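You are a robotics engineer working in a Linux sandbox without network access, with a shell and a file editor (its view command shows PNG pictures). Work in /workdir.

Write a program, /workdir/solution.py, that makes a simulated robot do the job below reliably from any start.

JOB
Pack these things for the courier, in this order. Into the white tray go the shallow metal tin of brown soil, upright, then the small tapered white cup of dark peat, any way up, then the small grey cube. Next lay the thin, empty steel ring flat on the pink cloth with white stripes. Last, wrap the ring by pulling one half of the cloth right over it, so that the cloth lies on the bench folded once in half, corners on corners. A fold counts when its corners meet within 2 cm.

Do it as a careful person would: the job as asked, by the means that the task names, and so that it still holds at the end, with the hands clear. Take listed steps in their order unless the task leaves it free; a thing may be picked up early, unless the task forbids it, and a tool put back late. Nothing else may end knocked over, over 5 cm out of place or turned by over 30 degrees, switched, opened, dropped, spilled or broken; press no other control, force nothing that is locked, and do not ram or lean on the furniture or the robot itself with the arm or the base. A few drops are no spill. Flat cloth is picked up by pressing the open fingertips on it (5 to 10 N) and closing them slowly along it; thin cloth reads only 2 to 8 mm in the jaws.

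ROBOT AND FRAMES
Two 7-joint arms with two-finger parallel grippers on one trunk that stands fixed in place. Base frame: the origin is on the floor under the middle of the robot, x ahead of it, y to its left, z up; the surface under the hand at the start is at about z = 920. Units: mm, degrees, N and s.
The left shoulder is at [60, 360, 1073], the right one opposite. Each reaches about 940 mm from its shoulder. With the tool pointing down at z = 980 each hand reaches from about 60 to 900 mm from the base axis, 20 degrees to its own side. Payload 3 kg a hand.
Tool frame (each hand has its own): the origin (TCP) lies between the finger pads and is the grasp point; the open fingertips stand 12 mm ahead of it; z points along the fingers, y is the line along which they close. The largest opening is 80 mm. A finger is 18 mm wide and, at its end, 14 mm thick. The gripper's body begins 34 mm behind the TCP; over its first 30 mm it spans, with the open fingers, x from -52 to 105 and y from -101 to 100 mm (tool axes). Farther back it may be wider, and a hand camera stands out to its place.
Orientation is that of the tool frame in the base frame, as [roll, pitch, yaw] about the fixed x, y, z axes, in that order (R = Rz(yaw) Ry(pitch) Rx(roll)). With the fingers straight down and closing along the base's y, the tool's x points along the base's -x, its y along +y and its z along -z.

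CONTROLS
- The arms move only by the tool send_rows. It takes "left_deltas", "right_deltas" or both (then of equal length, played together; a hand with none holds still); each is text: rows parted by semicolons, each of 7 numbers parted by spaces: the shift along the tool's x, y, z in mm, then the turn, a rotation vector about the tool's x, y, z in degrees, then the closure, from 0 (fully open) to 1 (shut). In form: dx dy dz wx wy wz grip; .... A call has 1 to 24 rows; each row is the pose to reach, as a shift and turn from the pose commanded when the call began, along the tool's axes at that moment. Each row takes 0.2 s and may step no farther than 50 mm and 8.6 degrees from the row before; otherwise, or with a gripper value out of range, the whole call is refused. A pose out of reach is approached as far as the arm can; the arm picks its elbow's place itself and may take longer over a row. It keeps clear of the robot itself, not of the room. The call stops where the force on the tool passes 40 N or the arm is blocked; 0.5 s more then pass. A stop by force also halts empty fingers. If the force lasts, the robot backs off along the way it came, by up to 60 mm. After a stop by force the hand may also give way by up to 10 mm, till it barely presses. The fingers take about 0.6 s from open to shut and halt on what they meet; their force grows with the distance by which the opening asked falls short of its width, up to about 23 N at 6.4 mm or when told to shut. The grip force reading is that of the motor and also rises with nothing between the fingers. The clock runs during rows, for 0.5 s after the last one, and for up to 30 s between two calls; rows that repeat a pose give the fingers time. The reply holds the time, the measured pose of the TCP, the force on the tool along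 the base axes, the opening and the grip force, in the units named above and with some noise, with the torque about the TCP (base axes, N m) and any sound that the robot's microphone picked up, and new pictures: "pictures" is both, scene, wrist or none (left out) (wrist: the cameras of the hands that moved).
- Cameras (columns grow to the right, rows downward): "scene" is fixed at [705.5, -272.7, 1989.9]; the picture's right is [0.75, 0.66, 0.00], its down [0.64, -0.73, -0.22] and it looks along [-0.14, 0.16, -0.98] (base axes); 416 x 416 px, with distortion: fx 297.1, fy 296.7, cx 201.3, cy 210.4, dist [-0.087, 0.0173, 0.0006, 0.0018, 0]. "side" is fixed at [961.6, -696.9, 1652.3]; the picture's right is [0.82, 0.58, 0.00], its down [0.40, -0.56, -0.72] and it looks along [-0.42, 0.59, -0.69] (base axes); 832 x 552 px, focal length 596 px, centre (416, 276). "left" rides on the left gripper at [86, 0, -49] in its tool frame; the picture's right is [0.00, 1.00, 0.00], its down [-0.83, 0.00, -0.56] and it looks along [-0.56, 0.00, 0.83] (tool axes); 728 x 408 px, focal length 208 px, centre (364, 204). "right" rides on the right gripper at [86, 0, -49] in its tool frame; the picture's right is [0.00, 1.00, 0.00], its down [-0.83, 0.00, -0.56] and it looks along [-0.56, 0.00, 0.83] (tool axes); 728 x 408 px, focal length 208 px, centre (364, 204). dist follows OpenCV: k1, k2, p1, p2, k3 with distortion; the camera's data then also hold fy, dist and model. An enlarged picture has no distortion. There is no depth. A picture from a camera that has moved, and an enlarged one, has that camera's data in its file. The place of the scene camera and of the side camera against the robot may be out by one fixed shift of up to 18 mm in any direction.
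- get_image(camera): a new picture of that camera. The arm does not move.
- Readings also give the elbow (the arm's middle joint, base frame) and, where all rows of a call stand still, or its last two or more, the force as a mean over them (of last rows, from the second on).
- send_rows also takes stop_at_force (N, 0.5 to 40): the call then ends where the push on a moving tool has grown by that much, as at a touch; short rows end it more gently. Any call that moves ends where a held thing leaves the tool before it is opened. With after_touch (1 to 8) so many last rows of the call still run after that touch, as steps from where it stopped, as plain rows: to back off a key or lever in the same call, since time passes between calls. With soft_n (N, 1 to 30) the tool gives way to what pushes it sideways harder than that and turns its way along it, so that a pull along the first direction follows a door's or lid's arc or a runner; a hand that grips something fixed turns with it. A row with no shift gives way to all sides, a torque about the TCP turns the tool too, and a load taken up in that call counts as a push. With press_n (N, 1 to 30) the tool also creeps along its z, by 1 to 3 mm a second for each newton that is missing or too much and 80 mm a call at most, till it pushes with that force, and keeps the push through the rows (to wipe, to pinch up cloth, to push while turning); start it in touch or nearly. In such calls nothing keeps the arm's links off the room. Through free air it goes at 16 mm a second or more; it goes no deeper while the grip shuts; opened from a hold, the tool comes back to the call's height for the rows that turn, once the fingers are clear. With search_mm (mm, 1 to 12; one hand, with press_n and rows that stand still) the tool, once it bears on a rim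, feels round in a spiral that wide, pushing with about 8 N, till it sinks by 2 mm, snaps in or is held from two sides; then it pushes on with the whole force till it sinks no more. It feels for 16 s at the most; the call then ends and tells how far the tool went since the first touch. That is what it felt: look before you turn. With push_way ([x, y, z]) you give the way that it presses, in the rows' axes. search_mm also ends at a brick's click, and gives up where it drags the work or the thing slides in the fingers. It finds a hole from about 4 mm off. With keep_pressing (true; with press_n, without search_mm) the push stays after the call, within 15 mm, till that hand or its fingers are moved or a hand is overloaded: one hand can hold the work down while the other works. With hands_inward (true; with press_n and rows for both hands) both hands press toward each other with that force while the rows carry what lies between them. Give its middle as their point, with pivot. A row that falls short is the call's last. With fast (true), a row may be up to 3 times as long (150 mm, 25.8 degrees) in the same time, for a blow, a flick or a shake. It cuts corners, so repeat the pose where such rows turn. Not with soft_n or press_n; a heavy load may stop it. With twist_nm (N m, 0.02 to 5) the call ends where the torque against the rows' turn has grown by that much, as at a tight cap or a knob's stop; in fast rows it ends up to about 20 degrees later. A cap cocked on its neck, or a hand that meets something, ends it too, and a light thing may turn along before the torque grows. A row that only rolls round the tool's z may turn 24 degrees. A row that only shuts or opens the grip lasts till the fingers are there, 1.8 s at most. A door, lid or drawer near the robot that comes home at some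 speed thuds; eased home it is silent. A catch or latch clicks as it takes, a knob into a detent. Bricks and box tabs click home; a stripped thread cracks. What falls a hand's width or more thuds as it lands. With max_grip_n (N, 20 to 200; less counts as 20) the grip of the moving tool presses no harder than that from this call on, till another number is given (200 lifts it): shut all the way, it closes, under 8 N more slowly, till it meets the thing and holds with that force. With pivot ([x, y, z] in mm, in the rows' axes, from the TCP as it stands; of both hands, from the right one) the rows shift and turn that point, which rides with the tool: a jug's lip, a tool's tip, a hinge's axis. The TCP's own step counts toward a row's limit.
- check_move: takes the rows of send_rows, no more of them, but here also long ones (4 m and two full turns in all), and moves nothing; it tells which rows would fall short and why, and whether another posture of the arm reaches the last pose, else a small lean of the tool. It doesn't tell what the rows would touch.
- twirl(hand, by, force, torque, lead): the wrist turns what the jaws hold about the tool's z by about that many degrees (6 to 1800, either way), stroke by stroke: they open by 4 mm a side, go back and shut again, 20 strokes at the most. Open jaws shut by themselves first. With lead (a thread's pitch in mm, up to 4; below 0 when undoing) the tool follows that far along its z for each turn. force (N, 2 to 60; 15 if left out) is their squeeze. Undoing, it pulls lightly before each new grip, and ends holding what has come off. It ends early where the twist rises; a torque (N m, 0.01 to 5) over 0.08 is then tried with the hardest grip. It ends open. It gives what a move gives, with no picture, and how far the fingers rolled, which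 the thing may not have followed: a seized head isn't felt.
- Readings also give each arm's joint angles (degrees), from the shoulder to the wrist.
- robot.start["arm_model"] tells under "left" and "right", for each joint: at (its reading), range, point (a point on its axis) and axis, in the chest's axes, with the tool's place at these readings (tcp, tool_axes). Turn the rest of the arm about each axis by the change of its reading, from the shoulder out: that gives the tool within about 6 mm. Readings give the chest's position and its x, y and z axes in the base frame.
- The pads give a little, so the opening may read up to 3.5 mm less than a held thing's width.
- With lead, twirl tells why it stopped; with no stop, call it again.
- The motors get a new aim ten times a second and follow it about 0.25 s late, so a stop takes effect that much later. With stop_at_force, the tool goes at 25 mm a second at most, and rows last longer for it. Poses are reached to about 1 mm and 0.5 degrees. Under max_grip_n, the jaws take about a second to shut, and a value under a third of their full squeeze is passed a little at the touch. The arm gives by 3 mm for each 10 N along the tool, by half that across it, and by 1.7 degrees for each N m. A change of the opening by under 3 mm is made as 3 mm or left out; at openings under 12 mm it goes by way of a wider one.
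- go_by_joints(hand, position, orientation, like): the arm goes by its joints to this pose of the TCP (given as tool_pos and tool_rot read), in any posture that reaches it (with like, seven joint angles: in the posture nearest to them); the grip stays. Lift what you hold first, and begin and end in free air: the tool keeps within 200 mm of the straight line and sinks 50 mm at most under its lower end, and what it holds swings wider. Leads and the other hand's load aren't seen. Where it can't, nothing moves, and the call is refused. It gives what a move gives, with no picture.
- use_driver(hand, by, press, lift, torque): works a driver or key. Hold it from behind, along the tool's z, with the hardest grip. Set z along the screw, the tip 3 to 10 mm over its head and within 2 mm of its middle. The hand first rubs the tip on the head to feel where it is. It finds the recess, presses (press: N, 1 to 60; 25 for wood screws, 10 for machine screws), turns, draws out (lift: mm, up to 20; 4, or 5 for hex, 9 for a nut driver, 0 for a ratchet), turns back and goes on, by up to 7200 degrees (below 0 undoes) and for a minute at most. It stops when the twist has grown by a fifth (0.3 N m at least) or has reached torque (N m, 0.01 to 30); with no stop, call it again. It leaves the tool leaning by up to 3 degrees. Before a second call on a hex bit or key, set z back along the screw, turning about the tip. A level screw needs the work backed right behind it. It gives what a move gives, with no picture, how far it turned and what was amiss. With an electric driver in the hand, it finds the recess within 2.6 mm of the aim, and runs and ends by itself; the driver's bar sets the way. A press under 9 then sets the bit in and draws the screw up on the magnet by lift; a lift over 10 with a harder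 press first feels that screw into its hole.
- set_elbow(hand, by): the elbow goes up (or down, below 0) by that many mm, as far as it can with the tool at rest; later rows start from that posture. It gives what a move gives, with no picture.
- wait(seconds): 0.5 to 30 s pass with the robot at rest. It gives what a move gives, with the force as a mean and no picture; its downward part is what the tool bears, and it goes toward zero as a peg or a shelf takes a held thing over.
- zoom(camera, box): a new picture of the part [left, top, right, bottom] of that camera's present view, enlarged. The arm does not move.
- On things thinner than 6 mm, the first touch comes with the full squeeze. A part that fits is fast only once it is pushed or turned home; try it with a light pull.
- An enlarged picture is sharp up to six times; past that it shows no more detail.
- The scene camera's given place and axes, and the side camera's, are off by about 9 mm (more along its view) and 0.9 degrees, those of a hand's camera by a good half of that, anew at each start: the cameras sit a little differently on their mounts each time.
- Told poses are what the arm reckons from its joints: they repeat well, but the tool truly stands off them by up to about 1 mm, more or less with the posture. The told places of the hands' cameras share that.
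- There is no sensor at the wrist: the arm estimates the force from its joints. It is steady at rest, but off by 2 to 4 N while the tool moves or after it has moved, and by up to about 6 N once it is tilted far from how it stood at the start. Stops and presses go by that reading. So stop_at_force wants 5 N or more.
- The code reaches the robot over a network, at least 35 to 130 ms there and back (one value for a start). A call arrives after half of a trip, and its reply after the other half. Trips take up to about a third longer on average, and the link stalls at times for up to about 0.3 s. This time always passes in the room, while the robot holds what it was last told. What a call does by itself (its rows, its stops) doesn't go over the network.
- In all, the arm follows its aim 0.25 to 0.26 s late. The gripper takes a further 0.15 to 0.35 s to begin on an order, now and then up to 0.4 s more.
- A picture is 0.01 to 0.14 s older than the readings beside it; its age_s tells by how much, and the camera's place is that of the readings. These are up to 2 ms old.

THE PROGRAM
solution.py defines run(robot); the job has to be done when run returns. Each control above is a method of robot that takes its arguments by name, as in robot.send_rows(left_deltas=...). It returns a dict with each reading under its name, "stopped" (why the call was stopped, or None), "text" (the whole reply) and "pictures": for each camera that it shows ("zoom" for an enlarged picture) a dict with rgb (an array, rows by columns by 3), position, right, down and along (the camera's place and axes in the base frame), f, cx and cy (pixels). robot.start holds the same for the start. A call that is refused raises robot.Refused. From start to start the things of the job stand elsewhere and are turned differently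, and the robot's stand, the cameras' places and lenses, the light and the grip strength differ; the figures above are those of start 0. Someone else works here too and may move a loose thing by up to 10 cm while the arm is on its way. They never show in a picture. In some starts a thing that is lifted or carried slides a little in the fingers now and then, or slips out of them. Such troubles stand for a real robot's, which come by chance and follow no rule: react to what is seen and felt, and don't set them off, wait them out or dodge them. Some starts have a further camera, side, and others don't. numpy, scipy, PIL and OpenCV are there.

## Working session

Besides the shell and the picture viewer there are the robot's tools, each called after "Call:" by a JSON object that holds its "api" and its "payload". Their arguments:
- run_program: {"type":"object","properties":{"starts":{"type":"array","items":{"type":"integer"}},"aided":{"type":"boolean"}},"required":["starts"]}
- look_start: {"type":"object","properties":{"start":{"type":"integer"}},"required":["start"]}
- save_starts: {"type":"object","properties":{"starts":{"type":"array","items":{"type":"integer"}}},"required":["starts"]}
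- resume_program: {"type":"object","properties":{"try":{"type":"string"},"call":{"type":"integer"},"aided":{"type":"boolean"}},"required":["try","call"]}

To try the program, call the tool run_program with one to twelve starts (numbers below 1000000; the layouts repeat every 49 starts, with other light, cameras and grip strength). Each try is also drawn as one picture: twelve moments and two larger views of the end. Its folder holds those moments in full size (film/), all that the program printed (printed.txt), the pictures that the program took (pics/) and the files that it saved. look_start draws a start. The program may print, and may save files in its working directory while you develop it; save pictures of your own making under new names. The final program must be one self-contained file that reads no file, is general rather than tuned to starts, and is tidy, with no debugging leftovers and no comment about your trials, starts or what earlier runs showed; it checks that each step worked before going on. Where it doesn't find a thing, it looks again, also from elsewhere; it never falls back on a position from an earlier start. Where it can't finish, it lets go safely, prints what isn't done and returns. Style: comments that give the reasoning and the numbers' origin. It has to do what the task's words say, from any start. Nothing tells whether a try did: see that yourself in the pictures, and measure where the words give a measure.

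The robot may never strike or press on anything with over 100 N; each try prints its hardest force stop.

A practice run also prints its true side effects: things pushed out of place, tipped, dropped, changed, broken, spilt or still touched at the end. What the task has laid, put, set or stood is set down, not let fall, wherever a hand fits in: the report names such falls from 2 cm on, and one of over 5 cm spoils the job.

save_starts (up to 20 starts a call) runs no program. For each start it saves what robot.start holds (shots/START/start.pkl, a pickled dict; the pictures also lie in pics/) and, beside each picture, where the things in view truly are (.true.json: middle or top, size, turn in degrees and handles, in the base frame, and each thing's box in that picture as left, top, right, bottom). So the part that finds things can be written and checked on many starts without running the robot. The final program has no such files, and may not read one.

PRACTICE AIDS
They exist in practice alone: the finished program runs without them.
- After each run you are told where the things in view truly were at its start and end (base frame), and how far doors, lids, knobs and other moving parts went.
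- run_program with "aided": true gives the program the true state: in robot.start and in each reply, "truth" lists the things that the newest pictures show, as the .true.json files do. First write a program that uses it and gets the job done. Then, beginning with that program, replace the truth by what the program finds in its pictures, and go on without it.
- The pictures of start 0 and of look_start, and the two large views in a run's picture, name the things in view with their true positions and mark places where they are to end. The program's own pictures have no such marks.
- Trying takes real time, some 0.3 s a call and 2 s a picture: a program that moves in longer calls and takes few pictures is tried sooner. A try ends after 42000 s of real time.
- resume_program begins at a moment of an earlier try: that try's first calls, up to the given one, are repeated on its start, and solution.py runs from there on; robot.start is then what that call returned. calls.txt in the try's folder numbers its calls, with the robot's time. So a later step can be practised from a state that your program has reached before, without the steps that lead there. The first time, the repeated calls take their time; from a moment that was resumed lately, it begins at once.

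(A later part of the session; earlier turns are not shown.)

```bash
cd /workdir/dev; sed -n 120,156p b_see.py; cat c_arm.py
```

```text
    def __init__(self, image):
        r, g, b = image.astype(np.float32).transpose(2, 0, 1)
        red, blue = (r - g) / (r + 5), (b - g) / (r + 5)
        self.grey = (r + g + b) / 3
        self.pink = (red > 0.1) & (blue > 0.03) & (blue < 1.3 * red) & (r > 80)
        self.brown = (red > 0.115) & (red < 0.33) & (blue < -0.03) & (r > 35)
        self.blue = (b > 1.2 * r) & (b > 1.1 * g) & (b > 50)
        self.neutral = (abs(red) < 0.1) & (abs(blue + 0.01) < 0.1)
        self.warm = (r > 1.5 * b) & (red > 0.18) & (r > 90)  # wood and red rubber

    def inside(self, kind):
        """Where the picture has the colour of what lies within this kind's top outline."""
        if kind is TIN:
            return self.brown
        if kind is CUP:
            return (self.grey < 135) & ~self.blue & ~self.warm
        if kind is RING:  # empty: it shows the bench or the cloth
            return ~self.brown & ~self.blue
        return self.neutral & (self.grey > (70 if kind is CUBE else 120))


def blur(image, sigma):
    return cv2.GaussianBlur(image, (0, 0), sigma)


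def slopes(image):
    return cv2.Sobel(image, -1, 1, 0, scale=1 / 8), cv2.Sobel(image, -1, 0, 1, scale=1 / 8)


# ---------------------------------------------------------------- calibration

def cloth_edges(view, middle):
    """Edges on and round the cloth: their rays, their normals, and which are its outline."""
    sheet = Sheet(middle, 260, CLOTH_TOP, 1.0)
    image, shown = view.plan(sheet)
    pink = sheet.shrunk(Colours(image).pink & shown, 4)
    green = blur(image[..., 1].astype(np.float32), 1.6)  # tells pink from both white and black
# ---------------------------------------------------------------- the arms

def wrist(hand, poses):
    """Where the forearm ends. From the arm's model: 207 mm behind the TCP, 88 mm off its axis."""
    along = axes(poses)[..., 2]
    flange = poses[..., :3] - 207 * along
    back = SHOULDER[hand] - flange
    back -= (back * along).sum(-1, keepdims=True) * along
    return flange + 88 * back / norm(back)[..., None]


def twist(hand, poses):
    """About what the last joint reads; it runs from -209 to 119."""
    return SIDE[hand] * (poses[..., 3] - bearing(poses[..., :2] - SHOULDER[hand][:2]))


def unwound(hand, poses, near=-45):
    """The poses with their yaw counted so that the last joint reads as near as can be to this."""
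    poses = np.array(poses, float)
    poses[..., 3] -= SIDE[hand] * 360 * np.round((twist(hand, poses) - near) / 360)
    return poses


def strain(hand, poses):
    """A cost that is 0 for easy poses, about 10 at the arm's limits and steep beyond them."""
    span = norm(wrist(hand, poses) - SHOULDER[hand])  # 719 when stretched, 170 when folded up
    excess = np.stack([(span - 680) / 32, (260 - span) / 80, (abs(twist(hand, poses) + 45) - 125) / 27])
    return 10 * (np.maximum(excess, 0) ** 3).sum(0) + 100 * (excess > 1.1).any(0)


def steps(path, pace):
    """Poses along the path's straight legs, no farther apart than pace (mm, degrees, mm of opening)."""
    poses = []
    for a, b in zip(path, path[1:]):
        count = max(norm(b[:3] - a[:3]) / pace[0], norm(b[3:5] - a[3:5]) / pace[1], abs(b[5] - a[5]) / pace[2])
        if count > 0.05:
            poses.extend(np.linspace(a, b, int(np.ceil(count)) + 1)[1:])
    return np.array(poses or path[-1:])


# Steps for a row of 0.2 s. The robot allows 50 mm and 8.6 degrees.
BRISK, STEADY, GENTLE = (45, 8, 80), (28, 6, 80), (10, 3, 80)


def paced(path, pace):
    """Poses along a path, one to a row. The arm lags by a row, so it rests a row at each bend."""
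    return np.vstack([[*steps([a, b], pace), b] for a, b in zip(path, path[1:]) if abs(a - b).max() > 2] or path[-1:])


class Rig:
    """The robot, moved by poses in the base frame."""

    def __init__(self, robot):
        self.robot = robot
        self.pose = {hand: np.r_[np.zeros(5), 80.0] for hand in HANDS}
        self.frame = {}
        self.load = {hand: None for hand in HANDS}  # points of what a hand holds, in its frame
        self.note(robot.start)
        pictures = robot.start["pictures"]
        # The job sheet tells how far off the cameras' given places and axes may be.
        self.cameras = {hand: Camera(pictures[hand]["rgb"], 4, 0.5) for hand in HANDS}
        self.cameras["scene"] = Camera(pictures["scene"]["rgb"], 20, 1)
        self.scene = pictures["scene"]

    def note(self, reply):
        self.reading = reply
        for hand in HANDS:
            frame = Rotation.from_euler("xyz", reply[hand + "_tool_rot"], degrees=True).as_matrix()
            yaw, tilt = bearing(frame[:2, 1]) - 90, bearing(np.array([-frame[2, 2], frame[2, 0]]))
            pose = np.r_[reply[hand + "_tool_pos"], yaw, tilt, self.pose[hand][5]]
            self.pose[hand] = unwound(hand, pose, reply[hand + "_joint angles"][6])
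            self.frame[hand] = frame

    def width(self, hand):
        return self.reading[hand + "_grip_width"]

    def rows(self, hand, poses):
        """The poses as rows for the robot, which count from the tool as it stands."""
        frame = self.frame[hand]
        table = np.c_[(poses[:, :3] - self.pose[hand][:3]) @ frame,
                      Rotation.from_matrix(frame.T @ axes(poses)).as_rotvec(degrees=True),
                      1 - poses[:, 5].clip(0, 80) / 80]
        return "; ".join(" ".join(f"{value:.3f}" for value in row) for row in table)

    def can_follow(self, *stages):
        """Ask the robot whether it can make these moves, each a path for one hand or both, in turn."""
        poses = {hand: [pose] for hand, pose in self.pose.items()}
        for paths in stages:
            for hand, path in paths.items():
                poses[hand].extend(paced([poses[hand][-1], *path], BRISK))
            count = max(map(len, poses.values()))
            for rows in poses.values():
                rows.extend(rows[-1:] * (count - len(rows)))
        some = np.linspace(1, count - 1, min(count - 1, 24)).round().astype(int)  # it takes 24 rows
        reply = self.robot.check_move(**{hand + "_deltas": self.rows(hand, np.array(rows)[some])
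                                         for hand, rows in poses.items()})
        return "fall short" not in reply["text"]

    def play(self, poses, **options):
        """Send each hand its poses, one to a row. Returns why they were cut short, or None."""
        count = max(map(len, poses.values()))
        calls = int(np.ceil(count / 24))
        for numbers in np.array_split(np.arange(count), calls):
            part = {hand: rows[np.minimum(numbers, len(rows) - 1)] for hand, rows in poses.items()}
            reply = self.robot.send_rows(**{hand + "_deltas": self.rows(hand, rows) for hand, rows in part.items()},
                                         **options)
            for hand, rows in part.items():
                self.pose[hand][5] = rows[-1, 5]
            self.note(reply)
            if reply["stopped"] or "out of reach" in reply["text"]:
                return reply["stopped"] or "out of reach"
        return None

    def move(self, paths, pace=BRISK, **options):
        """Take each hand along its path."""
        poses = {hand: paced([self.pose[hand], *path], pace) for hand, path in paths.items()}
        if why := self.play(poses, **options):
            raise Trouble(f"a move was cut short ({why})")

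    def lower(self, hand, pose):
        """Go over the pose and slowly down to it, or to a touch. Returns by how much it fell short."""
        start = self.pose[hand]
        # 7 N is just over what the force reading is off by while the arm moves.
        self.play({hand: steps([start, at_height(pose, start[2] - 5), pose], (5, 3, 80))}, stop_at_force=7)
        return self.pose[hand][2] - pose[2]

    def jaws(self, hand, opening, **options):
        """Open or shut the jaws; such a row lasts till they are there. Returns their width."""
        self.play({hand: opened(self.pose[hand], opening)[None]}, **options)
        return self.width(hand)

    def parts(self):
        """The convex parts of both arms, for leaving them out of pictures."""
        parts = []
        ball = grid(*[(-55, 55)] * 3)  # the links are about 110 mm thick
        for hand, pose in self.pose.items():
            held = [] if self.load[hand] is None else [self.load[hand]]
            parts += [carried(part, pose) for part in fingers(self.width(hand)) + BODY + held]
            # The last joint tells which way the wrist lies. The forearm bows round it on the inner side.
            flange, last = pose[:3] - 207 * axes(pose)[:, 2], self.reading[hand + "_joint angles"][6]
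            back, outward = heading(np.array([last, last + 90])) * (1, SIDE[hand]) @ axes(pose).T[:2]
            elbow, joint = np.array(self.reading[hand + "_elbow"]), flange + 88 * back
            bow = joint - 75 * outward
            for link in ([SHOULDER[hand], elbow], [elbow, joint, bow, (elbow + 2 * bow) / 3], [joint, flange]):
                parts.append(np.vstack([point + ball for point in link]))
        return parts

    def view(self, hand, picture=None):
        picture = picture or self.robot.get_image(camera=hand)["pictures"][hand]
        return View(self.cameras[hand], picture, self.parts())

    def scene_view(self, middle, half):
        """The scene camera's view of a square of the bench; enlarged, it has no distortion."""
        scene = self.scene
        corners = np.c_[middle + grid((-half, half), (-half, half)), np.full(4, BENCH)] - scene["position"]
        q = corners @ np.array([scene["right"], scene["down"], scene["along"]]).T
        pixels = (scene["f"] * q[:, :2] / q[:, 2:] + [scene["cx"], scene["cy"]]).clip(0, scene["rgb"].shape[1::-1])
        box = [int(value) for value in (*pixels.min(0), *pixels.max(0))]
        return View(self.cameras["scene"], self.robot.zoom(camera="scene", box=box)["pictures"]["zoom"], self.parts())
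```

```bash
cd /workdir/dev; cat d_plan.py
```

```text
# ---------------------------------------------------------------- planning

HOPELESS = 80  # a cost that means a collision of some millimetres, or a pose out of reach
HOVER = 45  # from this far over a thing the hand's camera sees all of its top
CARRY = 45  # a load's foot goes this far over the bench: 15 mm over the tray's rim
TILTS = (0, 10, 20, 30, 40, -10, -20, -30)  # leaning clears the rail and lengthens the reach


def crowding(points, obstacles, margin=5.0):
    """A cost for each set of points: 30 for a touch, and a third of that for each margin more."""
    return sum(30 * np.exp(-obstacle.gap(points).min(-1) / margin) for obstacle in obstacles)


def hand_crowding(poses, obstacles, margin=5.0, load=None):
    """The crowding of the hand at each pose, the bench's share included."""
    points = hand_points(poses[:, 5].max())
    body = carried(np.vstack(BODY), poses)
    bench = 30 * np.exp((BENCH - body[..., 2].min(-1)) / margin)
    points = carried(points if load is None else np.vstack([points, load]), poses)
    return bench + crowding(points, obstacles, margin)


def cheapest(poses, costs, rest):
    """The best pose, with its cost. The dear rest of the cost is reckoned only where it can matter."""
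    order, best = np.argsort(costs), (np.inf, None)
    for start in range(0, len(order), 100):
        batch = order[start:start + 100]
        if costs[batch[0]] > min(best[0], HOPELESS):
            break
        totals = costs[batch] + rest(poses[batch])
        if totals.min() < min(best[0], HOPELESS):
            best = totals.min(), poses[batch[totals.argmin()]]
    return best


def best_grip(hand, thing, tilt, obstacles):
    """The best pose with this tilt for taking hold of a thing, with its cost."""
    kind = thing.kind
    # Beside the rail a thing may be taken off its middle, and a cube also a little askew: the
    # jaws then turn it square.
    if kind is CUBE:
        side, skew, offset = grid(range(0, 360, 90), range(-20, 21, 5), range(-15, 16, 5)).T
        yaw, slant = thing.yaw + side + skew, np.radians(abs(skew))
        width = 2 * (kind.half[0] / np.cos(slant) + (abs(offset) + 9) * np.tan(slant))
        costs = 0.25 * (abs(skew) + abs(offset)) + HOPELESS * (width > 70)
    else:
        yaw, offset = grid(range(0, 360, 10), (-6, 0, 6)).T
        width, costs = np.full(len(yaw), 2 * kind.half[0]), abs(offset)
    lean = np.radians(abs(tilt))
    height = max(kind.grip, 12 * np.cos(lean) + 9.5 * np.sin(lean) + 4)  # the tips stay 4 mm up
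    poses = np.c_[thing.xy + offset[:, None] * heading(yaw), np.tile([thing.foot + height, 0, tilt], (len(yaw), 1)),
                  np.minimum(width + 16, 80)]
    poses[:, 3] = yaw
    poses = unwound(hand, poses)
    # With the camera's side down, the camera sees the thing at a poor angle.
    costs = costs + strain(hand, poses) + max(0.06 * tilt, -0.2 * tilt) + 0.004 * abs(twist(hand, poses))

    def rest(batch):
        return hand_crowding(batch, obstacles) + crowding(carried(np.vstack(BODY), batch), [thing], 2.5)

    return cheapest(poses, costs, rest)


def holding(thing, grip, pose):
    """The thing as it stands when the hand that took it at the grip is at this pose."""
    turn = pose[3] - grip[3]
    return replace(thing, xy=pose[:2] + spin(turn) @ (thing.xy - grip[:2]), yaw=thing.yaw + turn,
                   foot=thing.foot + pose[2] - grip[2])


def load_points(thing, grip):
    return (thing.points() - grip[:3]) @ axes(grip)


def best_set_down(hand, thing, grip, places, obstacles, reserved):
    """The best pose, with its cost, for setting a held thing down on one of the places.

    The tilt stays that of the grip, so the thing stays upright. The reserved things aren't
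    there yet: the fingers may use their room, the thing may not.
    """
    number, turn = grid(range(len(places)), range(0, 360, 15)).T
    offset = norm(thing.xy - grip[:2]) * heading(bearing(thing.xy - grip[:2]) + turn)
    poses = np.tile(opened(grip, 2 * thing.kind.half[0] + 10), (len(turn), 1))
    poses[:, :2] = places[number.astype(int), :2] - offset
    poses[:, 2] += places[0, 2] - thing.foot
    poses[:, 3] += turn
    poses = unwound(hand, poses)
    load = load_points(thing, grip)
    tips = np.vstack(fingers(poses[0, 5]))[::2]
    costs = (strain(hand, poses) + 0.006 * abs(poses[:, 3] - grip[3])
             + crowding(carried(load, poses), [*obstacles, *reserved], 4)
             + crowding(carried(tips, poses), obstacles, 4))
    return cheapest(poses, costs, lambda batch: crowding(carried(np.vstack(BODY), batch), obstacles))


def best_transfer(thing, places, obstacles, reserved, barred):
    """The hand, the grip and the pose for setting down that serve best together."""
    grips = [(*best_grip(hand, thing, tilt, obstacles), hand) for hand in HANDS for tilt in TILTS
             if (hand, tilt) not in barred]
    best = (np.inf, None)
    for cost, grip, hand in sorted(grips, key=lambda option: option[0]):
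        cost += 0.02 * max(0, -SIDE[hand] * thing.xy[1])  # each hand rather keeps to its side
        if cost < best[0] - 1:
            more, end = best_set_down(hand, thing, grip, places, obstacles, reserved)
            best = min(best, (cost + more, hand, grip, end), key=lambda option: option[0])
    if best[1] is None:
        raise Trouble(f"no hand has the room and the reach for the {thing.kind.name}")
    return best[1:]


def route(hand, start, goal, obstacles, least=0, load=None, ground=None):
    """A path from pose to pose, as low and short as leaves room: up, across by one bend, and down.

    It rises by least or more. A load rather stays over the ground, a hull known to be bench.
    """
    way = goal - start
    aside = heading(bearing(way) + 90)
    rises = [rise for rise in (0, 15, 35, 60, 100, 150) if rise >= least]
    options = []
    for rise, along, swerve, turn in grid(rises, (0.2, 0.5, 0.8), range(-150, 151, 50), (0, 0.5, 1)):
        z = min(start[2], goal[2]) + rise
        bend = np.r_[start[:2] + along * way[:2] + swerve * aside, max(z, start[2] + along * way[2]),
                     start[3:5] + turn * way[3:5], goal[5]]
        path = [at_height(start, max(start[2], z)), bend, at_height(goal, max(goal[2], z)), goal]
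        legs = np.diff([start, *path], axis=0)
        cost = 0.15 * np.maximum(norm(legs[:, :3]) / STEADY[0], norm(legs[:, 3:5]) / STEADY[1]).sum() + 0.02 * rise
        if load is not None:  # what slips falls far from a height, and farther past the bench's edge
            cost += 0.3 * rise + max(0, (ground.equations @ np.r_[bend[:2], 1]).max())
        options.append((cost, path))
    ends = np.array([start, goal])  # what is tight there can't be helped
    tight, strained = hand_crowding(ends, obstacles, 7, load).max(), strain(hand, ends).max()
    best = (np.inf, None)
    for cost, path in sorted(options, key=lambda option: option[0]):
        if cost > best[0] - 1:
            break
        poses = steps(path[:3], (20, 12, 80))
        crowd = hand_crowding(poses, obstacles, 7, load)
        cost += max(crowd.max() - tight, 0) + 0.1 * crowd.sum() + 3 * max(strain(hand, poses).max() - strained, 0)
        best = min(best, (cost, path), key=lambda option: option[0])
    return best[1]


# Seats in the tray's frame. They leave each thing about 10 mm all round, and its fingers too.
SEATS = {TIN: (0, -36), CUP: (-45, 28), CUBE: (45, 28)}


def seats(tray, away, packed):
    """The things at their seats, mirrored to suit what is packed and keep the tall cube from a place."""
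    def mirrored(signs):
        return {kind: Thing(kind, tray.xy + spin(tray.yaw) @ (seat * signs), tray.yaw, TRAY_FLOOR)
                for kind, seat in SEATS.items()}

    def cost(things):
        return 5 * sum(norm(things[thing.kind].xy - thing.xy) for thing in packed) - norm(things[CUBE].xy - away)

    return min(map(mirrored, grid((-1, 1), (-1, 1))), key=cost)


def tray_places(tray, kind):
    """Places on the tray's floor where the thing fits."""
    room = np.subtract(TRAY.half, TRAY_WALL + kind.half[0] + 5)
    places = tray.xy + grid(*(np.linspace(-half, half, int(half / 4) + 1) for half in room)) @ spin(tray.yaw).T
    return np.c_[places, np.full(len(places), TRAY_FLOOR)]


class Fold:
    """One way of folding: for each hand, the corner that it takes and the one that this goes onto."""
    # The pinch is 20 mm in from the side and 18 mm in from the edge. It turns a tab of that
    # width over, which opens when let go; a wider tab would stay turned. The tab and the cloth
    # that hangs from the jaws then reach 38 mm beyond the TCP.
    SIDE_INSET, EDGE_INSET, OVERHANG, OPENING = 20, 18, 38, 28
    # The fingertips, 12 mm below the TCP, pinch on the cloth and let go just over its two layers.
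    PINCH_Z, RELEASE_Z = CLOTH_TOP + 12, CLOTH_TOP + 17
    ARC = 105  # the free half is 133 mm long; a lower arc leaves it slack, so the other half lies still

    def __init__(self, source, target):
        self.source, self.target = dict(zip(HANDS, source)), dict(zip(HANDS, target))
        self.middle = np.mean([source, target], (0, 1))
        # Cloth is never quite square, and doesn't shear: a half can only be mirrored in a crease.
        # The corners miss least if that is halfway between square to the sides and along the edges.
        along = unit(np.sum(target - source, 0))
        edge = unit(source[0] + target[0] - source[1] - target[1])
        self.way = unit(2 * along - (along @ edge) * edge)
        self.left = unit(edge - (edge @ self.way) * self.way)

    def mirrored(self, place):
        return place - 2 * ((place - self.middle) @ self.way) * self.way

    def pose(self, hand, corner, along, z, tilt, opening):
        """A pose by a corner, with the jaws closing along the fold's way and the camera outward."""
        outward = SIDE[hand] * self.left
        xy = corner + along * self.way - self.SIDE_INSET * outward
        return unwound(hand, np.r_[xy, z, bearing(-outward), tilt, opening])

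    def ends(self, hand, obstacles):
        """The cost, and the poses of the pinch and the release at the tilts that suit them best."""
        cost, poses = 0, []
        for corner, along, z, dislike in ((self.source[hand], self.EDGE_INSET, self.PINCH_Z, 0.4),
                                          (self.mirrored(self.source[hand]), -self.OVERHANG, self.RELEASE_Z, 0.2)):
            options = np.array([self.pose(hand, corner, along, z, tilt, self.OPENING) for tilt in range(-20, 21, 5)])
            costs = strain(hand, options) + hand_crowding(options, obstacles) + dislike * abs(options[:, 4])
            cost += costs.min()
            poses.append(options[costs.argmin()])
        return cost, *poses

    def arc(self, pinch, release, first, last):
        """Poses along the arc from one angle to another, with the jaws shut."""
        angles = np.radians(np.linspace(first, last, int(abs(last - first) / 10) + 1))[:, None]
        poses = pinch + (release - pinch) * (1 - np.cos(angles)) / 2
        poses[:, 2] += self.ARC * np.sin(angles[:, 0])
        poses[:, 5] = 0
        return poses

    def ring_place(self):
        """On the half that stays, 65 mm from the crease: covered well, and clear of the bend."""
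        return self.middle + 65 * self.way


def folds(corners):
    """The ways of folding for which the hands stand side by side, each on its own side."""
    for i in range(4):
        a, b, c, d = np.roll(corners, i, 0)
        source, target = np.array([[a, b], [d, c]] if a[1] > b[1] else [[b, a], [c, d]])
        if abs(bearing(source[0] - source[1]) - 90) < 60:
            yield Fold(source, target)
```

```bash
cd /workdir/dev; cat e_job.py
```

```text
# ---------------------------------------------------------------- the job

FOUND = 0.42  # things score 0.55 to 0.8 where they are
PARK = {hand: np.array([330, 480 * SIDE[hand], 1220, -45 * SIDE[hand], 10, 80.0]) for hand in HANDS}
# Two stands for the first look, counted from the cloth's middle. They turn the cameras every
# way, which is what tells a mount's errors from the cloth's place.
STANDS = [{"left": (0, 180, 1260, -90, 25, 80), "right": (10, -300, 1260, 20, 15, 80)},
          {"left": (-120, 490, 1270, -10, 12, 80), "right": (0, -80, 1260, 90, 25, 80)}]


class Job:
    def __init__(self, robot):
        self.rig = Rig(robot)
        self.fixed = [Column(hand) for hand in HANDS]
        self.things = {}
        self.cloth = None
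        self.ground = None  # the hull of what stands on the bench
        self.way = None  # the way in which the cloth's free half will go

    # ---- looking

    def obstacles(self, without=None):
        return self.fixed + [thing for kind, thing in self.things.items() if kind is not without]

    def go(self, goals):
        """Take empty hands to their poses. A hand that is given none gets out of the way."""
        rig = self.rig
        goals = {hand: unwound(hand, goals.get(hand, PARK[hand])) for hand in sorted(HANDS, key=goals.__contains__)}
        goals = {hand: goal for hand, goal in goals.items() if abs(goal - rig.pose[hand]).max() > 5}
        if not goals:
            return
        for least in (0, 150):
            paths = {hand: route(hand, rig.pose[hand], goal, self.obstacles(), least) for hand, goal in goals.items()}
            singly = [{hand: path} for hand, path in paths.items()]
            # Where the arms would meet on the way, one goes after the other.
            for stages in [[paths]] + [singly, singly[::-1]] * (len(paths) - 1):
                if rig.can_follow(*stages):
                    for stage in stages:
                        rig.move(stage)
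                    return
        raise Trouble("the arms find no way there")

    def carry_route(self, hand, kind, load, start, end):
        """The lowest way that the arm can follow with a load, from one pose to just over another."""
        above = opened(at_height(end, end[2] + CARRY - (kind is not RING) * (TRAY_FLOOR - BENCH)), 0)
        for least in (0, 60, 100, 150):
            path = route(hand, start, above, self.obstacles(kind), least, load, self.ground)
            if self.rig.can_follow({hand: [start, *path, end]}):
                return path
        raise Trouble(f"the arm finds no way for the {kind.name}")

    def look(self, middle, *hands):
        return [self.rig.view(hand) for hand in hands] + [self.rig.scene_view(middle, 230)]

    def update(self, views, middle, held=None):
        """Note where the things near this place are now. Returns the kinds that were seen."""
        seen = []
        for kind, old in self.things.items():
            if kind is not held and old.beside(middle) < 200:
                new = spot(kind, views, old.xy, 125, old.foot)
                log("  update", kind.name, new.xy, new.yaw, new.score, new.xy - old.xy)
                if new.score > FOUND:
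                    self.things[kind] = new
                    seen.append(kind)
        return seen

    def survey(self):
        """Calibrate the cameras, and find the cloth, the things and what is in the way."""
        rig = self.rig
        views = [rig.view(hand, rig.reading["pictures"][hand]) for hand in HANDS]
        views.append(rig.scene_view(AREA_MIDDLE, 450))
        for stand in STANDS:
            corners = cloth_corners(views, AREA_MIDDLE, AREA_HALF, 3)
            middle = AREA_MIDDLE if corners is None else corners.mean(0)
            rig.move({hand: [np.r_[middle, 0, 0, 0, 0] + pose] for hand, pose in stand.items()})
            views += [rig.view(hand) for hand in HANDS] + [rig.scene_view(AREA_MIDDLE, 450)]
        share = calibrate(views, middle)
        log("calibrated", share, *[camera.mount for camera in rig.cameras.values()])
        if share < 0.5:
            raise Trouble("the cameras do not agree on the cloth")
        self.cloth = Cloth(views, middle)
        log("corners", self.cloth.corners.ravel())
        rail = find_rail([view for view in views if view.camera is not rig.cameras["scene"]])
        log(rail)
        found = [spot(kind, views, AREA_MIDDLE, AREA_HALF) for kind in (TRAY, TIN, CUP, CUBE, RING)]
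        for thing in found:
            log("  found", thing.kind.name, thing.xy, thing.yaw, thing.score)
        self.things = {thing.kind: thing for thing in found if thing.score > FOUND}
        known = [thing.beside for thing in self.things.values()] + ([rail.gap] if rail else [])
        known.append(lambda cells: norm(cells[..., :2] - middle) - 200)
        self.fixed += ([rail] if rail else []) + find_clutter(views, known)
        standing = [*self.things.values(), *([rail] if rail else [])]
        self.ground = ConvexHull([*self.cloth.corners, *(thing.xy for thing in standing)])
        self.choose_fold()

    def search(self, kind):
        """Look for a thing from higher up: round its last place, then all over the bench."""
        places = [self.things[kind].xy] if kind in self.things else []
        views = []
        for place in [*places, *places, *grid((450, 750), (300, 0, -300))]:
            hand = HANDS[int(place[1] < 0)]
            # Each new look is from another side. With a tilt of 30 the camera looks nearly
            # straight down, from 50 mm beside the TCP.
            yaw = bearing(place - SHOULDER[hand][:2]) - SIDE[hand] * 45 * (len(views) // 2 % 3)
            way = place - SHOULDER[hand][:2]
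            stand = SHOULDER[hand][:2] + way * np.clip(norm(way), 330, 600) / norm(way)
            self.go({hand: np.r_[stand, 1150, yaw, 25, 80]})
            views += self.look(place, hand)
            self.update(views[-2:], place, kind)
            thing = spot(kind, views, place, 190)
            log("  search", kind.name, thing.xy, thing.score)
            if thing.score > FOUND:
                self.things[kind] = thing
                return
        raise Trouble(f"the {kind.name} is not to be seen")

    def in_tray(self, kind):
        return self.things[TRAY].beside(self.things[kind].points()).max() < 0

    # ---- moving things

    def places(self, kind):
        """Where the thing may be set down, and the seats that it has to leave free."""
        if kind is RING:
            return np.r_[self.fold().ring_place(), BENCH + 1][None], []
        tray = self.things[TRAY]
        packed = [self.things[other] for other in list(SEATS)[:list(SEATS).index(kind)]]
        later = list(SEATS)[len(packed) + 1:]
        chosen = seats(tray, self.cloth.middle, packed)
        return tray_places(tray, kind), [chosen[other] for other in later]

    def approach(self, kind):
        """Bring a hand over the thing and see that it is still there. Returns the hand and its grip."""
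        barred = []
        for _ in range(8):
            planned = self.things[kind]
            places, reserved = self.places(kind)
            hand, grip, end = best_transfer(planned, places, self.obstacles(kind), reserved, barred)
            log("approach", kind.name, hand, grip, end)
            try:
                self.go({hand: at_height(grip, planned.foot + kind.height + HOVER)})
                self.carry_route(hand, kind, load_points(planned, grip), at_height(grip, grip[2] + CARRY), end)
            except Trouble:
                barred.append((hand, grip[4]))
                continue
            if kind not in self.update(self.look(planned.xy, hand), planned.xy):
                self.search(kind)
                continue
            thing = self.things[kind]
            shift = np.r_[thing.xy - planned.xy, 0, wrap(thing.yaw - planned.yaw, kind.period or 360), 0, 0]
            if abs(shift).max() < 8:
                return hand, grip + shift
        raise Trouble(f"could not get over the {kind.name}")

    def take(self, hand, kind, grip):
        rig = self.rig
        if rig.lower(hand, grip) > 3:
            raise Trouble(f"the hand met something on its way down to the {kind.name}")
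        width = rig.jaws(hand, 0, max_grip_n=20 if kind is RING else 200)  # the thin ring gives
        log("width", width)
        # The pads give by up to 3.5 mm, and the cup is gripped a little under its rim.
        if not -8 < width - 2 * kind.half[0] < 4:
            raise Trouble(f"the jaws read {width:.0f} mm, which is not the {kind.name}")
        rig.load[hand] = load_points(self.things[kind], grip)
        self.carry(hand, kind, [opened(at_height(grip, grip[2] + CARRY), 0)], GENTLE)

    def carry(self, hand, kind, path, pace):
        self.rig.move({hand: path}, pace)
        if self.rig.width(hand) < kind.half[0]:
            raise Trouble(f"the {kind.name} slipped out of the fingers")

    def put(self, hand, kind, grip):
        """Carry the thing to its place, see that the place is still there, and set it down."""
        rig, thing = self.rig, self.things[kind]
        for _ in range(4):
            places, reserved = self.places(kind)
            pose = best_set_down(hand, thing, grip, places, self.obstacles(kind), reserved)[1]
            if pose is None:
                raise Trouble(f"there is no room to set the {kind.name} down")
            log("put", pose)
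            self.carry(hand, kind, self.carry_route(hand, kind, rig.load[hand], rig.pose[hand], pose), STEADY)
            views = self.look(pose[:2], hand)
            self.update(views, pose[:2], kind)
            if kind is RING and not self.cloth_in_place(views):
                self.find_cloth(views)
            if norm(self.places(kind)[0].mean(0) - places.mean(0)) < 5:
                break
        else:
            raise Trouble(f"the place for the {kind.name} does not stay still")
        short = rig.lower(hand, opened(at_height(pose, pose[2] - 1), 0))
        log("short", short)
        if short > 18:
            raise Trouble(f"the {kind.name} met something on its way down")
        self.things[kind] = holding(thing, grip, pose)
        self.release(hand, kind, pose[5])

    def release(self, hand, kind, opening):
        rig = self.rig
        rig.jaws(hand, opening, max_grip_n=200)
        rig.load[hand] = None
        rig.move({hand: [at_height(rig.pose[hand], BENCH + kind.height + HOVER + 10)]}, (15, 3, 80))

    def recover(self, hand, kind, grip):
        """After a trouble: set down what the hand still holds where it came from, and draw back."""
        rig = self.rig
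        if rig.load[hand] is not None and rig.width(hand) > kind.half[0]:
            start = at_height(rig.pose[hand], max(grip[2] + CARRY, rig.pose[hand][2]))
            rig.move({hand: [start, *self.carry_route(hand, kind, rig.load[hand], start, grip)]}, STEADY)
            rig.lower(hand, opened(grip, 0))
        elif rig.load[hand] is not None:
            self.things[kind] = replace(self.things[kind], xy=rig.pose[hand][:2])
        self.release(hand, kind, grip[5])

    def bring(self, kind):
        """One step of the packing: do it, look at the result, and do it again if need be."""
        for _ in range(6):
            for needed in (kind, TRAY):
                if needed not in self.things:
                    self.search(needed)
            hand, grip = self.approach(kind)
            try:
                self.take(hand, kind, grip)
                self.put(hand, kind, grip)
            except Trouble as trouble:
                print(f"Trying again: {trouble}.")
                self.recover(hand, kind, grip)
                self.search(kind)
                continue
            place = self.things[kind].xy
            if kind not in self.update(self.look(place, hand), place):
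                self.search(kind)
            if (norm(self.things[RING].xy - place) < 15 if kind is RING else self.in_tray(kind)):
                return
        raise Trouble(f"the {kind.name} would not stay where it was put")

    # ---- the cloth

    def cloth_in_place(self, views):
        shift = self.cloth.shift(views, self.cloth.middle, 190)
        return shift is not None and norm(shift) < 6

    def find_cloth(self, views=()):
        """Measure the cloth anew, from both sides with the hands that are free."""
        free = [hand for hand in HANDS if self.rig.load[hand] is None]
        middle = self.cloth.middle
        for hand in free:
            x, _, *rest = STANDS[hand == "right"][hand]
            pose = np.r_[middle + (x, SIDE[hand] * (170 if len(free) == 2 else 300)), rest]
            self.rig.move({hand: route(hand, self.rig.pose[hand], unwound(hand, pose), self.obstacles())})
        self.cloth = Cloth([*views, *self.look(middle, *free)], middle)
        log("cloth found", self.cloth.corners.ravel())

    def choose_fold(self):
        """Choose the easiest fold that the two arms can make without meeting."""
        options = []
        for fold in folds(self.cloth.corners):
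            ends = {hand: fold.ends(hand, self.obstacles(RING)) for hand in HANDS}
            # Of two that are alike, rather the one toward the robot.
            options.append((sum(end[0] for end in ends.values()) + 0.1 * fold.way[0], fold, ends))
        options.sort(key=lambda option: option[0])
        for cost, fold, ends in options + options[:1]:
            self.way = fold.way
            log("fold option", cost, fold.way)
            if self.rig.can_follow({hand: [at_height(PARK[hand], 1250)] for hand in HANDS},
                                   {hand: [at_height(ends[hand][1], BENCH + 90)] for hand in HANDS},
                                   {hand: fold.arc(*ends[hand][1:], 0, 180)[::6] for hand in HANDS}):
                return

    def fold(self):
        return max(folds(self.cloth.corners), key=lambda fold: fold.way @ self.way)

    def over_corners(self):
        """Bring both hands over their corners and measure these from near by. Returns the fold."""
        for _ in range(3):
            fold = self.fold()
            self.go({hand: at_height(fold.ends(hand, self.obstacles(RING))[1], BENCH + 90) for hand in HANDS})
            views = self.look(fold.middle, *HANDS)
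            self.update(views, fold.middle)
            if not self.cloth_in_place(views):
                self.find_cloth()
            elif norm(self.things[RING].xy - fold.ring_place()) > 25:
                self.bring(RING)
            else:
                return fold
        raise Trouble("the cloth and the ring do not lie still")

    def press(self, openings, force):
        """Press the fingertips of both hands on the cloth, for one row at each of these openings."""
        self.rig.play({hand: np.array([opened(self.rig.pose[hand], opening) for opening in openings])
                       for hand in HANDS}, press_n=force)

    def holds_cloth(self):
        log("widths", [self.rig.width(hand) for hand in HANDS])
        return all(self.rig.width(hand) > 0.9 for hand in HANDS)  # it reads 2 mm or more; empty jaws 0.3

    def swing(self, fold, ends, first, last):
        self.rig.play({hand: steps([self.rig.pose[hand], *fold.arc(*ends[hand], first, last)], STEADY)
                       for hand in HANDS})

    def smooth(self, fold, way):
        """Let go, stroke the tabs open with the rear fingers, and press their bends flat."""
        rig = self.rig
        start = {hand: rig.pose[hand].copy() for hand in HANDS}

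        def poses(*points):
            return {hand: [np.r_[pose[:2] + along * way, fold.RELEASE_Z + up, pose[3:5], opening]
                           for along, up, opening in points] for hand, pose in start.items()}

        rig.move({hand: [opened(start[hand], 30)] for hand in HANDS}, (10, 3, 12))
        rig.move(poses((42, 2, 30), (42, 22, 10), (18, 22, 10), (18, 0, 10)), (14, 3, 30))
        self.press([10] * 3, 5)
        rig.move(poses((18, 40, 10)), (20, 3, 30))

    def pull_over(self):
        """One try at the fold. Returns it with its corners as last seen, or None if a grip failed."""
        rig, fold = self.rig, self.over_corners()
        ends = {hand: fold.ends(hand, self.obstacles(RING))[1:] for hand in HANDS}
        log("fold", ends)
        rig.move({hand: [at_height(ends[hand][0], fold.PINCH_Z + 4)] for hand in HANDS}, STEADY)
        self.press([fold.OPENING] * 5, 7)
        self.press([*np.linspace(fold.OPENING, 0, 9)[1:], 0], 7)
        if self.holds_cloth():
            self.swing(fold, ends, 20, 90)
        if self.holds_cloth():
            # The pinch has dragged the cloth, by some 12 mm.
            views = self.look(fold.middle, *HANDS)
            for hand in HANDS:
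                shift = self.cloth.shift(views, fold.target[hand])
                shift = -12 * fold.way if shift is None else shift
                ends[hand][1][:2] += shift
                fold.target[hand] = fold.target[hand] + shift
            self.swing(fold, ends, 100, 180)
        if self.holds_cloth():
            self.smooth(fold, fold.way)
            return fold
        # Lay the cloth open again with whichever hand still has it.
        pinch, release = ends["left"]
        gone = np.clip((rig.pose["left"] - pinch)[:2] @ fold.way / norm((release - pinch)[:2]), 0, 1)
        if gone > 0.02:
            self.swing(fold, ends, np.degrees(np.arccos(1 - 2 * gone)), 20)
            rig.move({hand: [opened(at_height(ends[hand][0], fold.RELEASE_Z), 0)] for hand in HANDS}, STEADY)
        rig.move({hand: [opened(rig.pose[hand], 30), opened(at_height(rig.pose[hand], BENCH + 80), 30)]
                  for hand in HANDS}, (20, 3, 12))
        return None

    def fold_misses(self, fold):
        """By how much the corners on each side miss each other, as seen from straight above."""
        middle = fold.middle + 75 * fold.way
        self.go({hand: fold.pose(hand, fold.target[hand], -70, BENCH + 170, 20, 30) for hand in HANDS})
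        views = self.look(middle, *HANDS)
        misses = []
        for hand in HANDS:
            outward, target = SIDE[hand] * fold.left, fold.target[hand]
            corner = cloth_corner(views, target, outward + fold.way)
            crease = cloth_corner(views, target - 145 * fold.way, outward - fold.way)
            log("folded", hand, corner, crease, target)
            if corner is None or crease is None:
                return [np.inf]
            # A top corner that falls short hides in the outline, but the crease gives it away: of
            # the side's length, what isn't in the lower layer or the bend (6 mm) is in the upper.
            over = self.cloth.side - 6 - 2 * (target - crease) @ fold.way
            misses.append(max(norm(corner - target), abs(over)))
            log("  over", over, "outline", corner - target)
        return misses

    def wrap_ring(self):
        for _ in range(4):
            if fold := self.pull_over():
                miss = max(self.fold_misses(fold))
                if miss > 20:
                    raise Trouble(f"the cloth's corners miss each other by {miss:.0f} mm")
                return
            print("Trying again: a hand lost the cloth.")
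            self.find_cloth()
        raise Trouble("the fingers would not hold the cloth")

    def let_go(self):
        """Set down whatever is still held, open the jaws and raise the hands."""
        rig = self.rig
        for hand in HANDS:
            if rig.pose[hand][5] == 0:
                short = rig.lower(hand, at_height(rig.pose[hand], BENCH + 18))
                if short > 3 and not rig.reading["stopped"]:
                    print(f"The {hand} hand can't set down what it holds, and keeps hold of it.")
                    continue
                rig.jaws(hand, min(rig.width(hand) + 20, 80))
            if rig.pose[hand][2] < BENCH + 150:
                rig.play({hand: steps([rig.pose[hand], at_height(rig.pose[hand], BENCH + 170)], STEADY)})


def run(robot):
    job = Job(robot)
    todo = [("finding the things", job.survey),
            ("the tin into the tray", lambda: job.bring(TIN)),
            ("the cup into the tray", lambda: job.bring(CUP)),
            ("the cube into the tray", lambda: job.bring(CUBE)),
            ("the ring onto the cloth", lambda: job.bring(RING)),
            ("the fold over the ring", job.wrap_ring)]
    try:
        while todo:
            todo[0][1]()
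            print(f"Done: {todo.pop(0)[0]}.")
    except (Trouble, robot.Refused) as trouble:
        print(f"Not done: {'; '.join(name for name, _ in todo)}. Reason: {trouble}.")
    job.let_go()
```

```bash
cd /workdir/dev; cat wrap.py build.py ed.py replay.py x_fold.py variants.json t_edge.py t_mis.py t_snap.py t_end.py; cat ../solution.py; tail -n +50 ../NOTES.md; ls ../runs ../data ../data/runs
```

```text
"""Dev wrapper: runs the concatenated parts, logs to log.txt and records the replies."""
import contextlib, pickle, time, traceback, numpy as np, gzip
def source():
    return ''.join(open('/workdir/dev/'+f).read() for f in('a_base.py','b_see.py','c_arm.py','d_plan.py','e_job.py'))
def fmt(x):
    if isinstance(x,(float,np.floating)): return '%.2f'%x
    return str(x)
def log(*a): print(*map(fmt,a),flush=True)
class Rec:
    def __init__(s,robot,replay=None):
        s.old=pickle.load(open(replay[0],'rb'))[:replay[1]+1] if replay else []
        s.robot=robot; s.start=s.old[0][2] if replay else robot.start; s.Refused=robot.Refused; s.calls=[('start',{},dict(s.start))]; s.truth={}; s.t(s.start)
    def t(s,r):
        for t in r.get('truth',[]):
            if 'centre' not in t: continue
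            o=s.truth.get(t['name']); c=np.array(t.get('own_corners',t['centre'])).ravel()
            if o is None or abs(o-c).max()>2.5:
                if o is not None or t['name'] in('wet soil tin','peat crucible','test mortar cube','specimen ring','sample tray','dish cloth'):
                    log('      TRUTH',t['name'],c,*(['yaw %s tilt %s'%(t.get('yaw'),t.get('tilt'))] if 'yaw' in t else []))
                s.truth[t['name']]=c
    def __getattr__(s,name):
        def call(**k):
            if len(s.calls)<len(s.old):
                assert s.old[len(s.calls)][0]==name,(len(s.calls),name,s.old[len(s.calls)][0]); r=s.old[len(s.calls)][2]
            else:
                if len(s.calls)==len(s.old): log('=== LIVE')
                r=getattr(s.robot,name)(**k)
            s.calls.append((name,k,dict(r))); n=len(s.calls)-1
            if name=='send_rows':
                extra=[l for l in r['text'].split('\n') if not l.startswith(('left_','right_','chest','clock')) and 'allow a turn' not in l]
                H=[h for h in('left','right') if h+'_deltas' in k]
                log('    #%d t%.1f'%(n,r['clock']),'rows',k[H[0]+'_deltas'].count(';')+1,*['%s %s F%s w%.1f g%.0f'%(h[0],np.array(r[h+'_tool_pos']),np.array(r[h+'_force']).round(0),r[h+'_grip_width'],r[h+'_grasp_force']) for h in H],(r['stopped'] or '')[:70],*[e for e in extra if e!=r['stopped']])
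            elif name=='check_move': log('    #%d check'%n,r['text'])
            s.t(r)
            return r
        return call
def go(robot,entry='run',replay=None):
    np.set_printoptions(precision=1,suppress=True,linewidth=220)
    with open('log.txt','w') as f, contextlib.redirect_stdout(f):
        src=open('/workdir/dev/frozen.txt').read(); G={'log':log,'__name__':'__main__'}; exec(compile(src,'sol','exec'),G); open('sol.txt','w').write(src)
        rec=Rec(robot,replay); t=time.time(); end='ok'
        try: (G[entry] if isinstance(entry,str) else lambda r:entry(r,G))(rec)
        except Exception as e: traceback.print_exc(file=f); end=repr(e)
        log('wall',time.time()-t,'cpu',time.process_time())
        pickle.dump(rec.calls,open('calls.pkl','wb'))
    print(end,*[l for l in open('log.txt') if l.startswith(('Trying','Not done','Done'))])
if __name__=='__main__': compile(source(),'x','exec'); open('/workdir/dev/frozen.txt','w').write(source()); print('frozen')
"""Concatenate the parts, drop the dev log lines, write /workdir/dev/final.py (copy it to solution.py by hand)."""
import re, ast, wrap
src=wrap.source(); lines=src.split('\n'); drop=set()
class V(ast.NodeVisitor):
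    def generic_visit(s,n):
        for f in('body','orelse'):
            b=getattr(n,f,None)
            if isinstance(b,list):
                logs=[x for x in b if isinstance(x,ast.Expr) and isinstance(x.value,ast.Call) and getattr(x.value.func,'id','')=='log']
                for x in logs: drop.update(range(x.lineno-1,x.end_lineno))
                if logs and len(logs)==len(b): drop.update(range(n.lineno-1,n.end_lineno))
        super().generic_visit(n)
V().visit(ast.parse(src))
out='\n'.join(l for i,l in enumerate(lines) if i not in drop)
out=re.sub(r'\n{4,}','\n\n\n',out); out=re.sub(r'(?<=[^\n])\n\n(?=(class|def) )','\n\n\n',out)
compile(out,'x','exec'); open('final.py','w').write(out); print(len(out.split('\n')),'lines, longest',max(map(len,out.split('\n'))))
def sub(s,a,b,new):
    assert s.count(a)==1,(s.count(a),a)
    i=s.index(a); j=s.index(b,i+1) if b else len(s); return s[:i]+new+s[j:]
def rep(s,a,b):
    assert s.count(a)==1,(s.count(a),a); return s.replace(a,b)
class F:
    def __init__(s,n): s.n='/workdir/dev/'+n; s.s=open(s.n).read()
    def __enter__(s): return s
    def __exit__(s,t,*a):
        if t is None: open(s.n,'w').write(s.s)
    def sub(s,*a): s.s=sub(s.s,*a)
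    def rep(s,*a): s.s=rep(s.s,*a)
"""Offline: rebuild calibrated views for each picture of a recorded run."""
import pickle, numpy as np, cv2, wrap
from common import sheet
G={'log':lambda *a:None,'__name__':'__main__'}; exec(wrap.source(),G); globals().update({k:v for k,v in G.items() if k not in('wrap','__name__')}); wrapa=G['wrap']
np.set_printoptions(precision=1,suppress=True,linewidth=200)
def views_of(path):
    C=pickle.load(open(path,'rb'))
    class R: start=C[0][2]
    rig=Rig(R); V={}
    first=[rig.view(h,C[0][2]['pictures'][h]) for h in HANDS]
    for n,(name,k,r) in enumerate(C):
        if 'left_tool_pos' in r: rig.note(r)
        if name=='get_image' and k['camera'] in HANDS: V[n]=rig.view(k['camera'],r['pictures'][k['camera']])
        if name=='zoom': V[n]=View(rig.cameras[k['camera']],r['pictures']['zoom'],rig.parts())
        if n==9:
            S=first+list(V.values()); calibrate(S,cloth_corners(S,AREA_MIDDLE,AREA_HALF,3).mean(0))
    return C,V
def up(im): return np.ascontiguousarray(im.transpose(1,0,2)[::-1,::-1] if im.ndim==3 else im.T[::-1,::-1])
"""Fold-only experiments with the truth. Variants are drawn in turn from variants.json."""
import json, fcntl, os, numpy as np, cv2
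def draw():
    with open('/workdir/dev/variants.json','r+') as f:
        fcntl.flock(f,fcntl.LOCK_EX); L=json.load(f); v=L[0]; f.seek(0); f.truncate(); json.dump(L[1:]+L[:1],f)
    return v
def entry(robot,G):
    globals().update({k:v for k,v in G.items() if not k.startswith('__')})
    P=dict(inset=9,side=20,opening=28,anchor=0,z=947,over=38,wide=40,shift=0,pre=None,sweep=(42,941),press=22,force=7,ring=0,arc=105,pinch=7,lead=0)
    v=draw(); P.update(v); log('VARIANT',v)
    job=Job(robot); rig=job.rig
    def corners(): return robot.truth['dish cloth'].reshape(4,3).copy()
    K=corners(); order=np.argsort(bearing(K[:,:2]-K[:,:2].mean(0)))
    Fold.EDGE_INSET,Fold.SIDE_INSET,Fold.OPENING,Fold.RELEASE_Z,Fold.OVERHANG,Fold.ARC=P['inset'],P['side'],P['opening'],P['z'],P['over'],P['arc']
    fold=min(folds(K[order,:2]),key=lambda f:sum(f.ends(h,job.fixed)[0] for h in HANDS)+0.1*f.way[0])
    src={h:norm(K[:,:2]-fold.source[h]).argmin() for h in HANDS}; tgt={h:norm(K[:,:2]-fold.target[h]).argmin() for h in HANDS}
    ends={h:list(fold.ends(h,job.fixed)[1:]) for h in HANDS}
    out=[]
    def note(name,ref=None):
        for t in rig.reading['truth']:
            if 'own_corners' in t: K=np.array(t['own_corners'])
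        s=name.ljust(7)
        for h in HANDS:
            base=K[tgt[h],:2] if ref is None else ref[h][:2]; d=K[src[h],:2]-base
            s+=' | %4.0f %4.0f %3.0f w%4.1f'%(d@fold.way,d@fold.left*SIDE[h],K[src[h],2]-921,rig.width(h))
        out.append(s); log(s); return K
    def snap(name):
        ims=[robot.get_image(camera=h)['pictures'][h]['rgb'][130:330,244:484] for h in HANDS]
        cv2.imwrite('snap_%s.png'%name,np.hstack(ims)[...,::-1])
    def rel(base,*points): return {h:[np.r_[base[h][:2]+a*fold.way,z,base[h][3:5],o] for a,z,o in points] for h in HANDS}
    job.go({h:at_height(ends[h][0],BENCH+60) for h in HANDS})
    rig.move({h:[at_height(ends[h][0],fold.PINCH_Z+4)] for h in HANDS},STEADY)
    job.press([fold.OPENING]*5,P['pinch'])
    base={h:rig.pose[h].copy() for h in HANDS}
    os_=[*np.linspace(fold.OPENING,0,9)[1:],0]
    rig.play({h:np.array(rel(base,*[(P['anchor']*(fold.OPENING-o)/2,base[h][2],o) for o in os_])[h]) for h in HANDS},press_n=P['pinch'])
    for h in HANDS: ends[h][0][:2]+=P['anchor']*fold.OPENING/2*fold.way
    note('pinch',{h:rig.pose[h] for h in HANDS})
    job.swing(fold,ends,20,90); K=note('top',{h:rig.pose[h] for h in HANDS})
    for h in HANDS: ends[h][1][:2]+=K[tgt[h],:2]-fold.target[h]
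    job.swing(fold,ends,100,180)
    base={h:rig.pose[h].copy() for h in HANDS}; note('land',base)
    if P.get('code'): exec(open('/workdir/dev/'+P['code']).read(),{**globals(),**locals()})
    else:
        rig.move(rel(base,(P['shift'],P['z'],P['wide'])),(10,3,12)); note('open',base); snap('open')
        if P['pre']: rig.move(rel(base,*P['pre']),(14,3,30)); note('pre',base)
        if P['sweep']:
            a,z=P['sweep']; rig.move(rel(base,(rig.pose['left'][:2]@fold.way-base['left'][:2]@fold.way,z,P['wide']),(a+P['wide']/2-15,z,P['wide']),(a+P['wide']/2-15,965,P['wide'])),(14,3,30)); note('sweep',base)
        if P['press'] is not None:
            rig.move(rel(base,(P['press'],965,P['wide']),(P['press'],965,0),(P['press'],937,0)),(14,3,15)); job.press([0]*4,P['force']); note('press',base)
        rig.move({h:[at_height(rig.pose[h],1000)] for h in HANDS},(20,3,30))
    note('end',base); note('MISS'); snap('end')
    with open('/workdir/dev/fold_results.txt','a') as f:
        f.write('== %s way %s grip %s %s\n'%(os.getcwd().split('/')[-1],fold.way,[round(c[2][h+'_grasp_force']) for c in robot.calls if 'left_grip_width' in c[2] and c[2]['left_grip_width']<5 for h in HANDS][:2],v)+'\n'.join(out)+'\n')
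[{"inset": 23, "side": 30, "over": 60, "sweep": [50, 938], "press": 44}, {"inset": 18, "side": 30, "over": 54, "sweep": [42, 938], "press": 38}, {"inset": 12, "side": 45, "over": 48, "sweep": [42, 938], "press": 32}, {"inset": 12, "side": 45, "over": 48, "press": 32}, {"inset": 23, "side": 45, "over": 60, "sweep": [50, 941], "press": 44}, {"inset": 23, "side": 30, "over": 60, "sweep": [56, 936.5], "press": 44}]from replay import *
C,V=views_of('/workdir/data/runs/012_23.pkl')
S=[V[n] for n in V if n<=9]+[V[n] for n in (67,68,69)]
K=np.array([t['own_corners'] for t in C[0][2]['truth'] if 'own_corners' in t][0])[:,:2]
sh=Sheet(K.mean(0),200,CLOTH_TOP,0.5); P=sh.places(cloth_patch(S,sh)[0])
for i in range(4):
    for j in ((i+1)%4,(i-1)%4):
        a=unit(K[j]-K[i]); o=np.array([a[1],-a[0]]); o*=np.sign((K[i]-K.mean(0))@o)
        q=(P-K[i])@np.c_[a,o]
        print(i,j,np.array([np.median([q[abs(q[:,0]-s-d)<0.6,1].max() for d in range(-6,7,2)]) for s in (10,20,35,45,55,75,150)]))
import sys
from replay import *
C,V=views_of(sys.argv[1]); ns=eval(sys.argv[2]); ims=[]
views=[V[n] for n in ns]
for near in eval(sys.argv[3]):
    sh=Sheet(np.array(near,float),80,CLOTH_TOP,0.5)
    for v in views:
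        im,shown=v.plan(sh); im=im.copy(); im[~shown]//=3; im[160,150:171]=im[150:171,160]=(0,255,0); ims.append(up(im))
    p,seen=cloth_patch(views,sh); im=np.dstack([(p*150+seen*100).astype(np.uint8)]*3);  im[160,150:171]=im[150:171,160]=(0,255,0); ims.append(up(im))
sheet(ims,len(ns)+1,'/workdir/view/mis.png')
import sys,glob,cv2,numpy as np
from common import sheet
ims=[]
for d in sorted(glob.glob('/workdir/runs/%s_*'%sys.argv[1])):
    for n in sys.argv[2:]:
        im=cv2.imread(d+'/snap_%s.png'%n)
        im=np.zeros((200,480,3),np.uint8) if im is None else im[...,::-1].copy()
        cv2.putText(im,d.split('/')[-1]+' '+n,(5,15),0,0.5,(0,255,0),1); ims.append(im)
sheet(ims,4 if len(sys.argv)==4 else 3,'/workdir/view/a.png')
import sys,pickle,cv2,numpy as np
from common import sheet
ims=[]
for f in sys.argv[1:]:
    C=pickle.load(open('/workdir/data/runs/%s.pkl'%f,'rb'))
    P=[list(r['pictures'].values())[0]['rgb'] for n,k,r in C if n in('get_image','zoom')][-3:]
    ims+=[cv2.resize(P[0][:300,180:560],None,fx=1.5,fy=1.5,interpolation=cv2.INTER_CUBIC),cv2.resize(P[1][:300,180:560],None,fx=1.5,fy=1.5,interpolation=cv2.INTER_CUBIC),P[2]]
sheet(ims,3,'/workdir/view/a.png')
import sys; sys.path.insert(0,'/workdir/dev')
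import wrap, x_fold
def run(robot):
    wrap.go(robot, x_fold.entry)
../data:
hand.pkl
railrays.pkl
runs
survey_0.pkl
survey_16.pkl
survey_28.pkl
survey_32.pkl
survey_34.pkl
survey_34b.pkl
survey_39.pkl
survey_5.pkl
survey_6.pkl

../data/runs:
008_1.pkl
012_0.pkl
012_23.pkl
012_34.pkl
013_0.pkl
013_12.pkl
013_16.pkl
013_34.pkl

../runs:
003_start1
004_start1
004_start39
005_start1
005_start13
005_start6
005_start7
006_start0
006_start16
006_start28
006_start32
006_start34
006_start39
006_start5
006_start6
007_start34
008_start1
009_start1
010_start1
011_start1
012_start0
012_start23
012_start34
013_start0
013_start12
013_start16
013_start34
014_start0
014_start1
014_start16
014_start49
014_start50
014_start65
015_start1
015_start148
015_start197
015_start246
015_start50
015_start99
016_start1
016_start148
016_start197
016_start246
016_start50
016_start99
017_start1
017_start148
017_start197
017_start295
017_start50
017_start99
```

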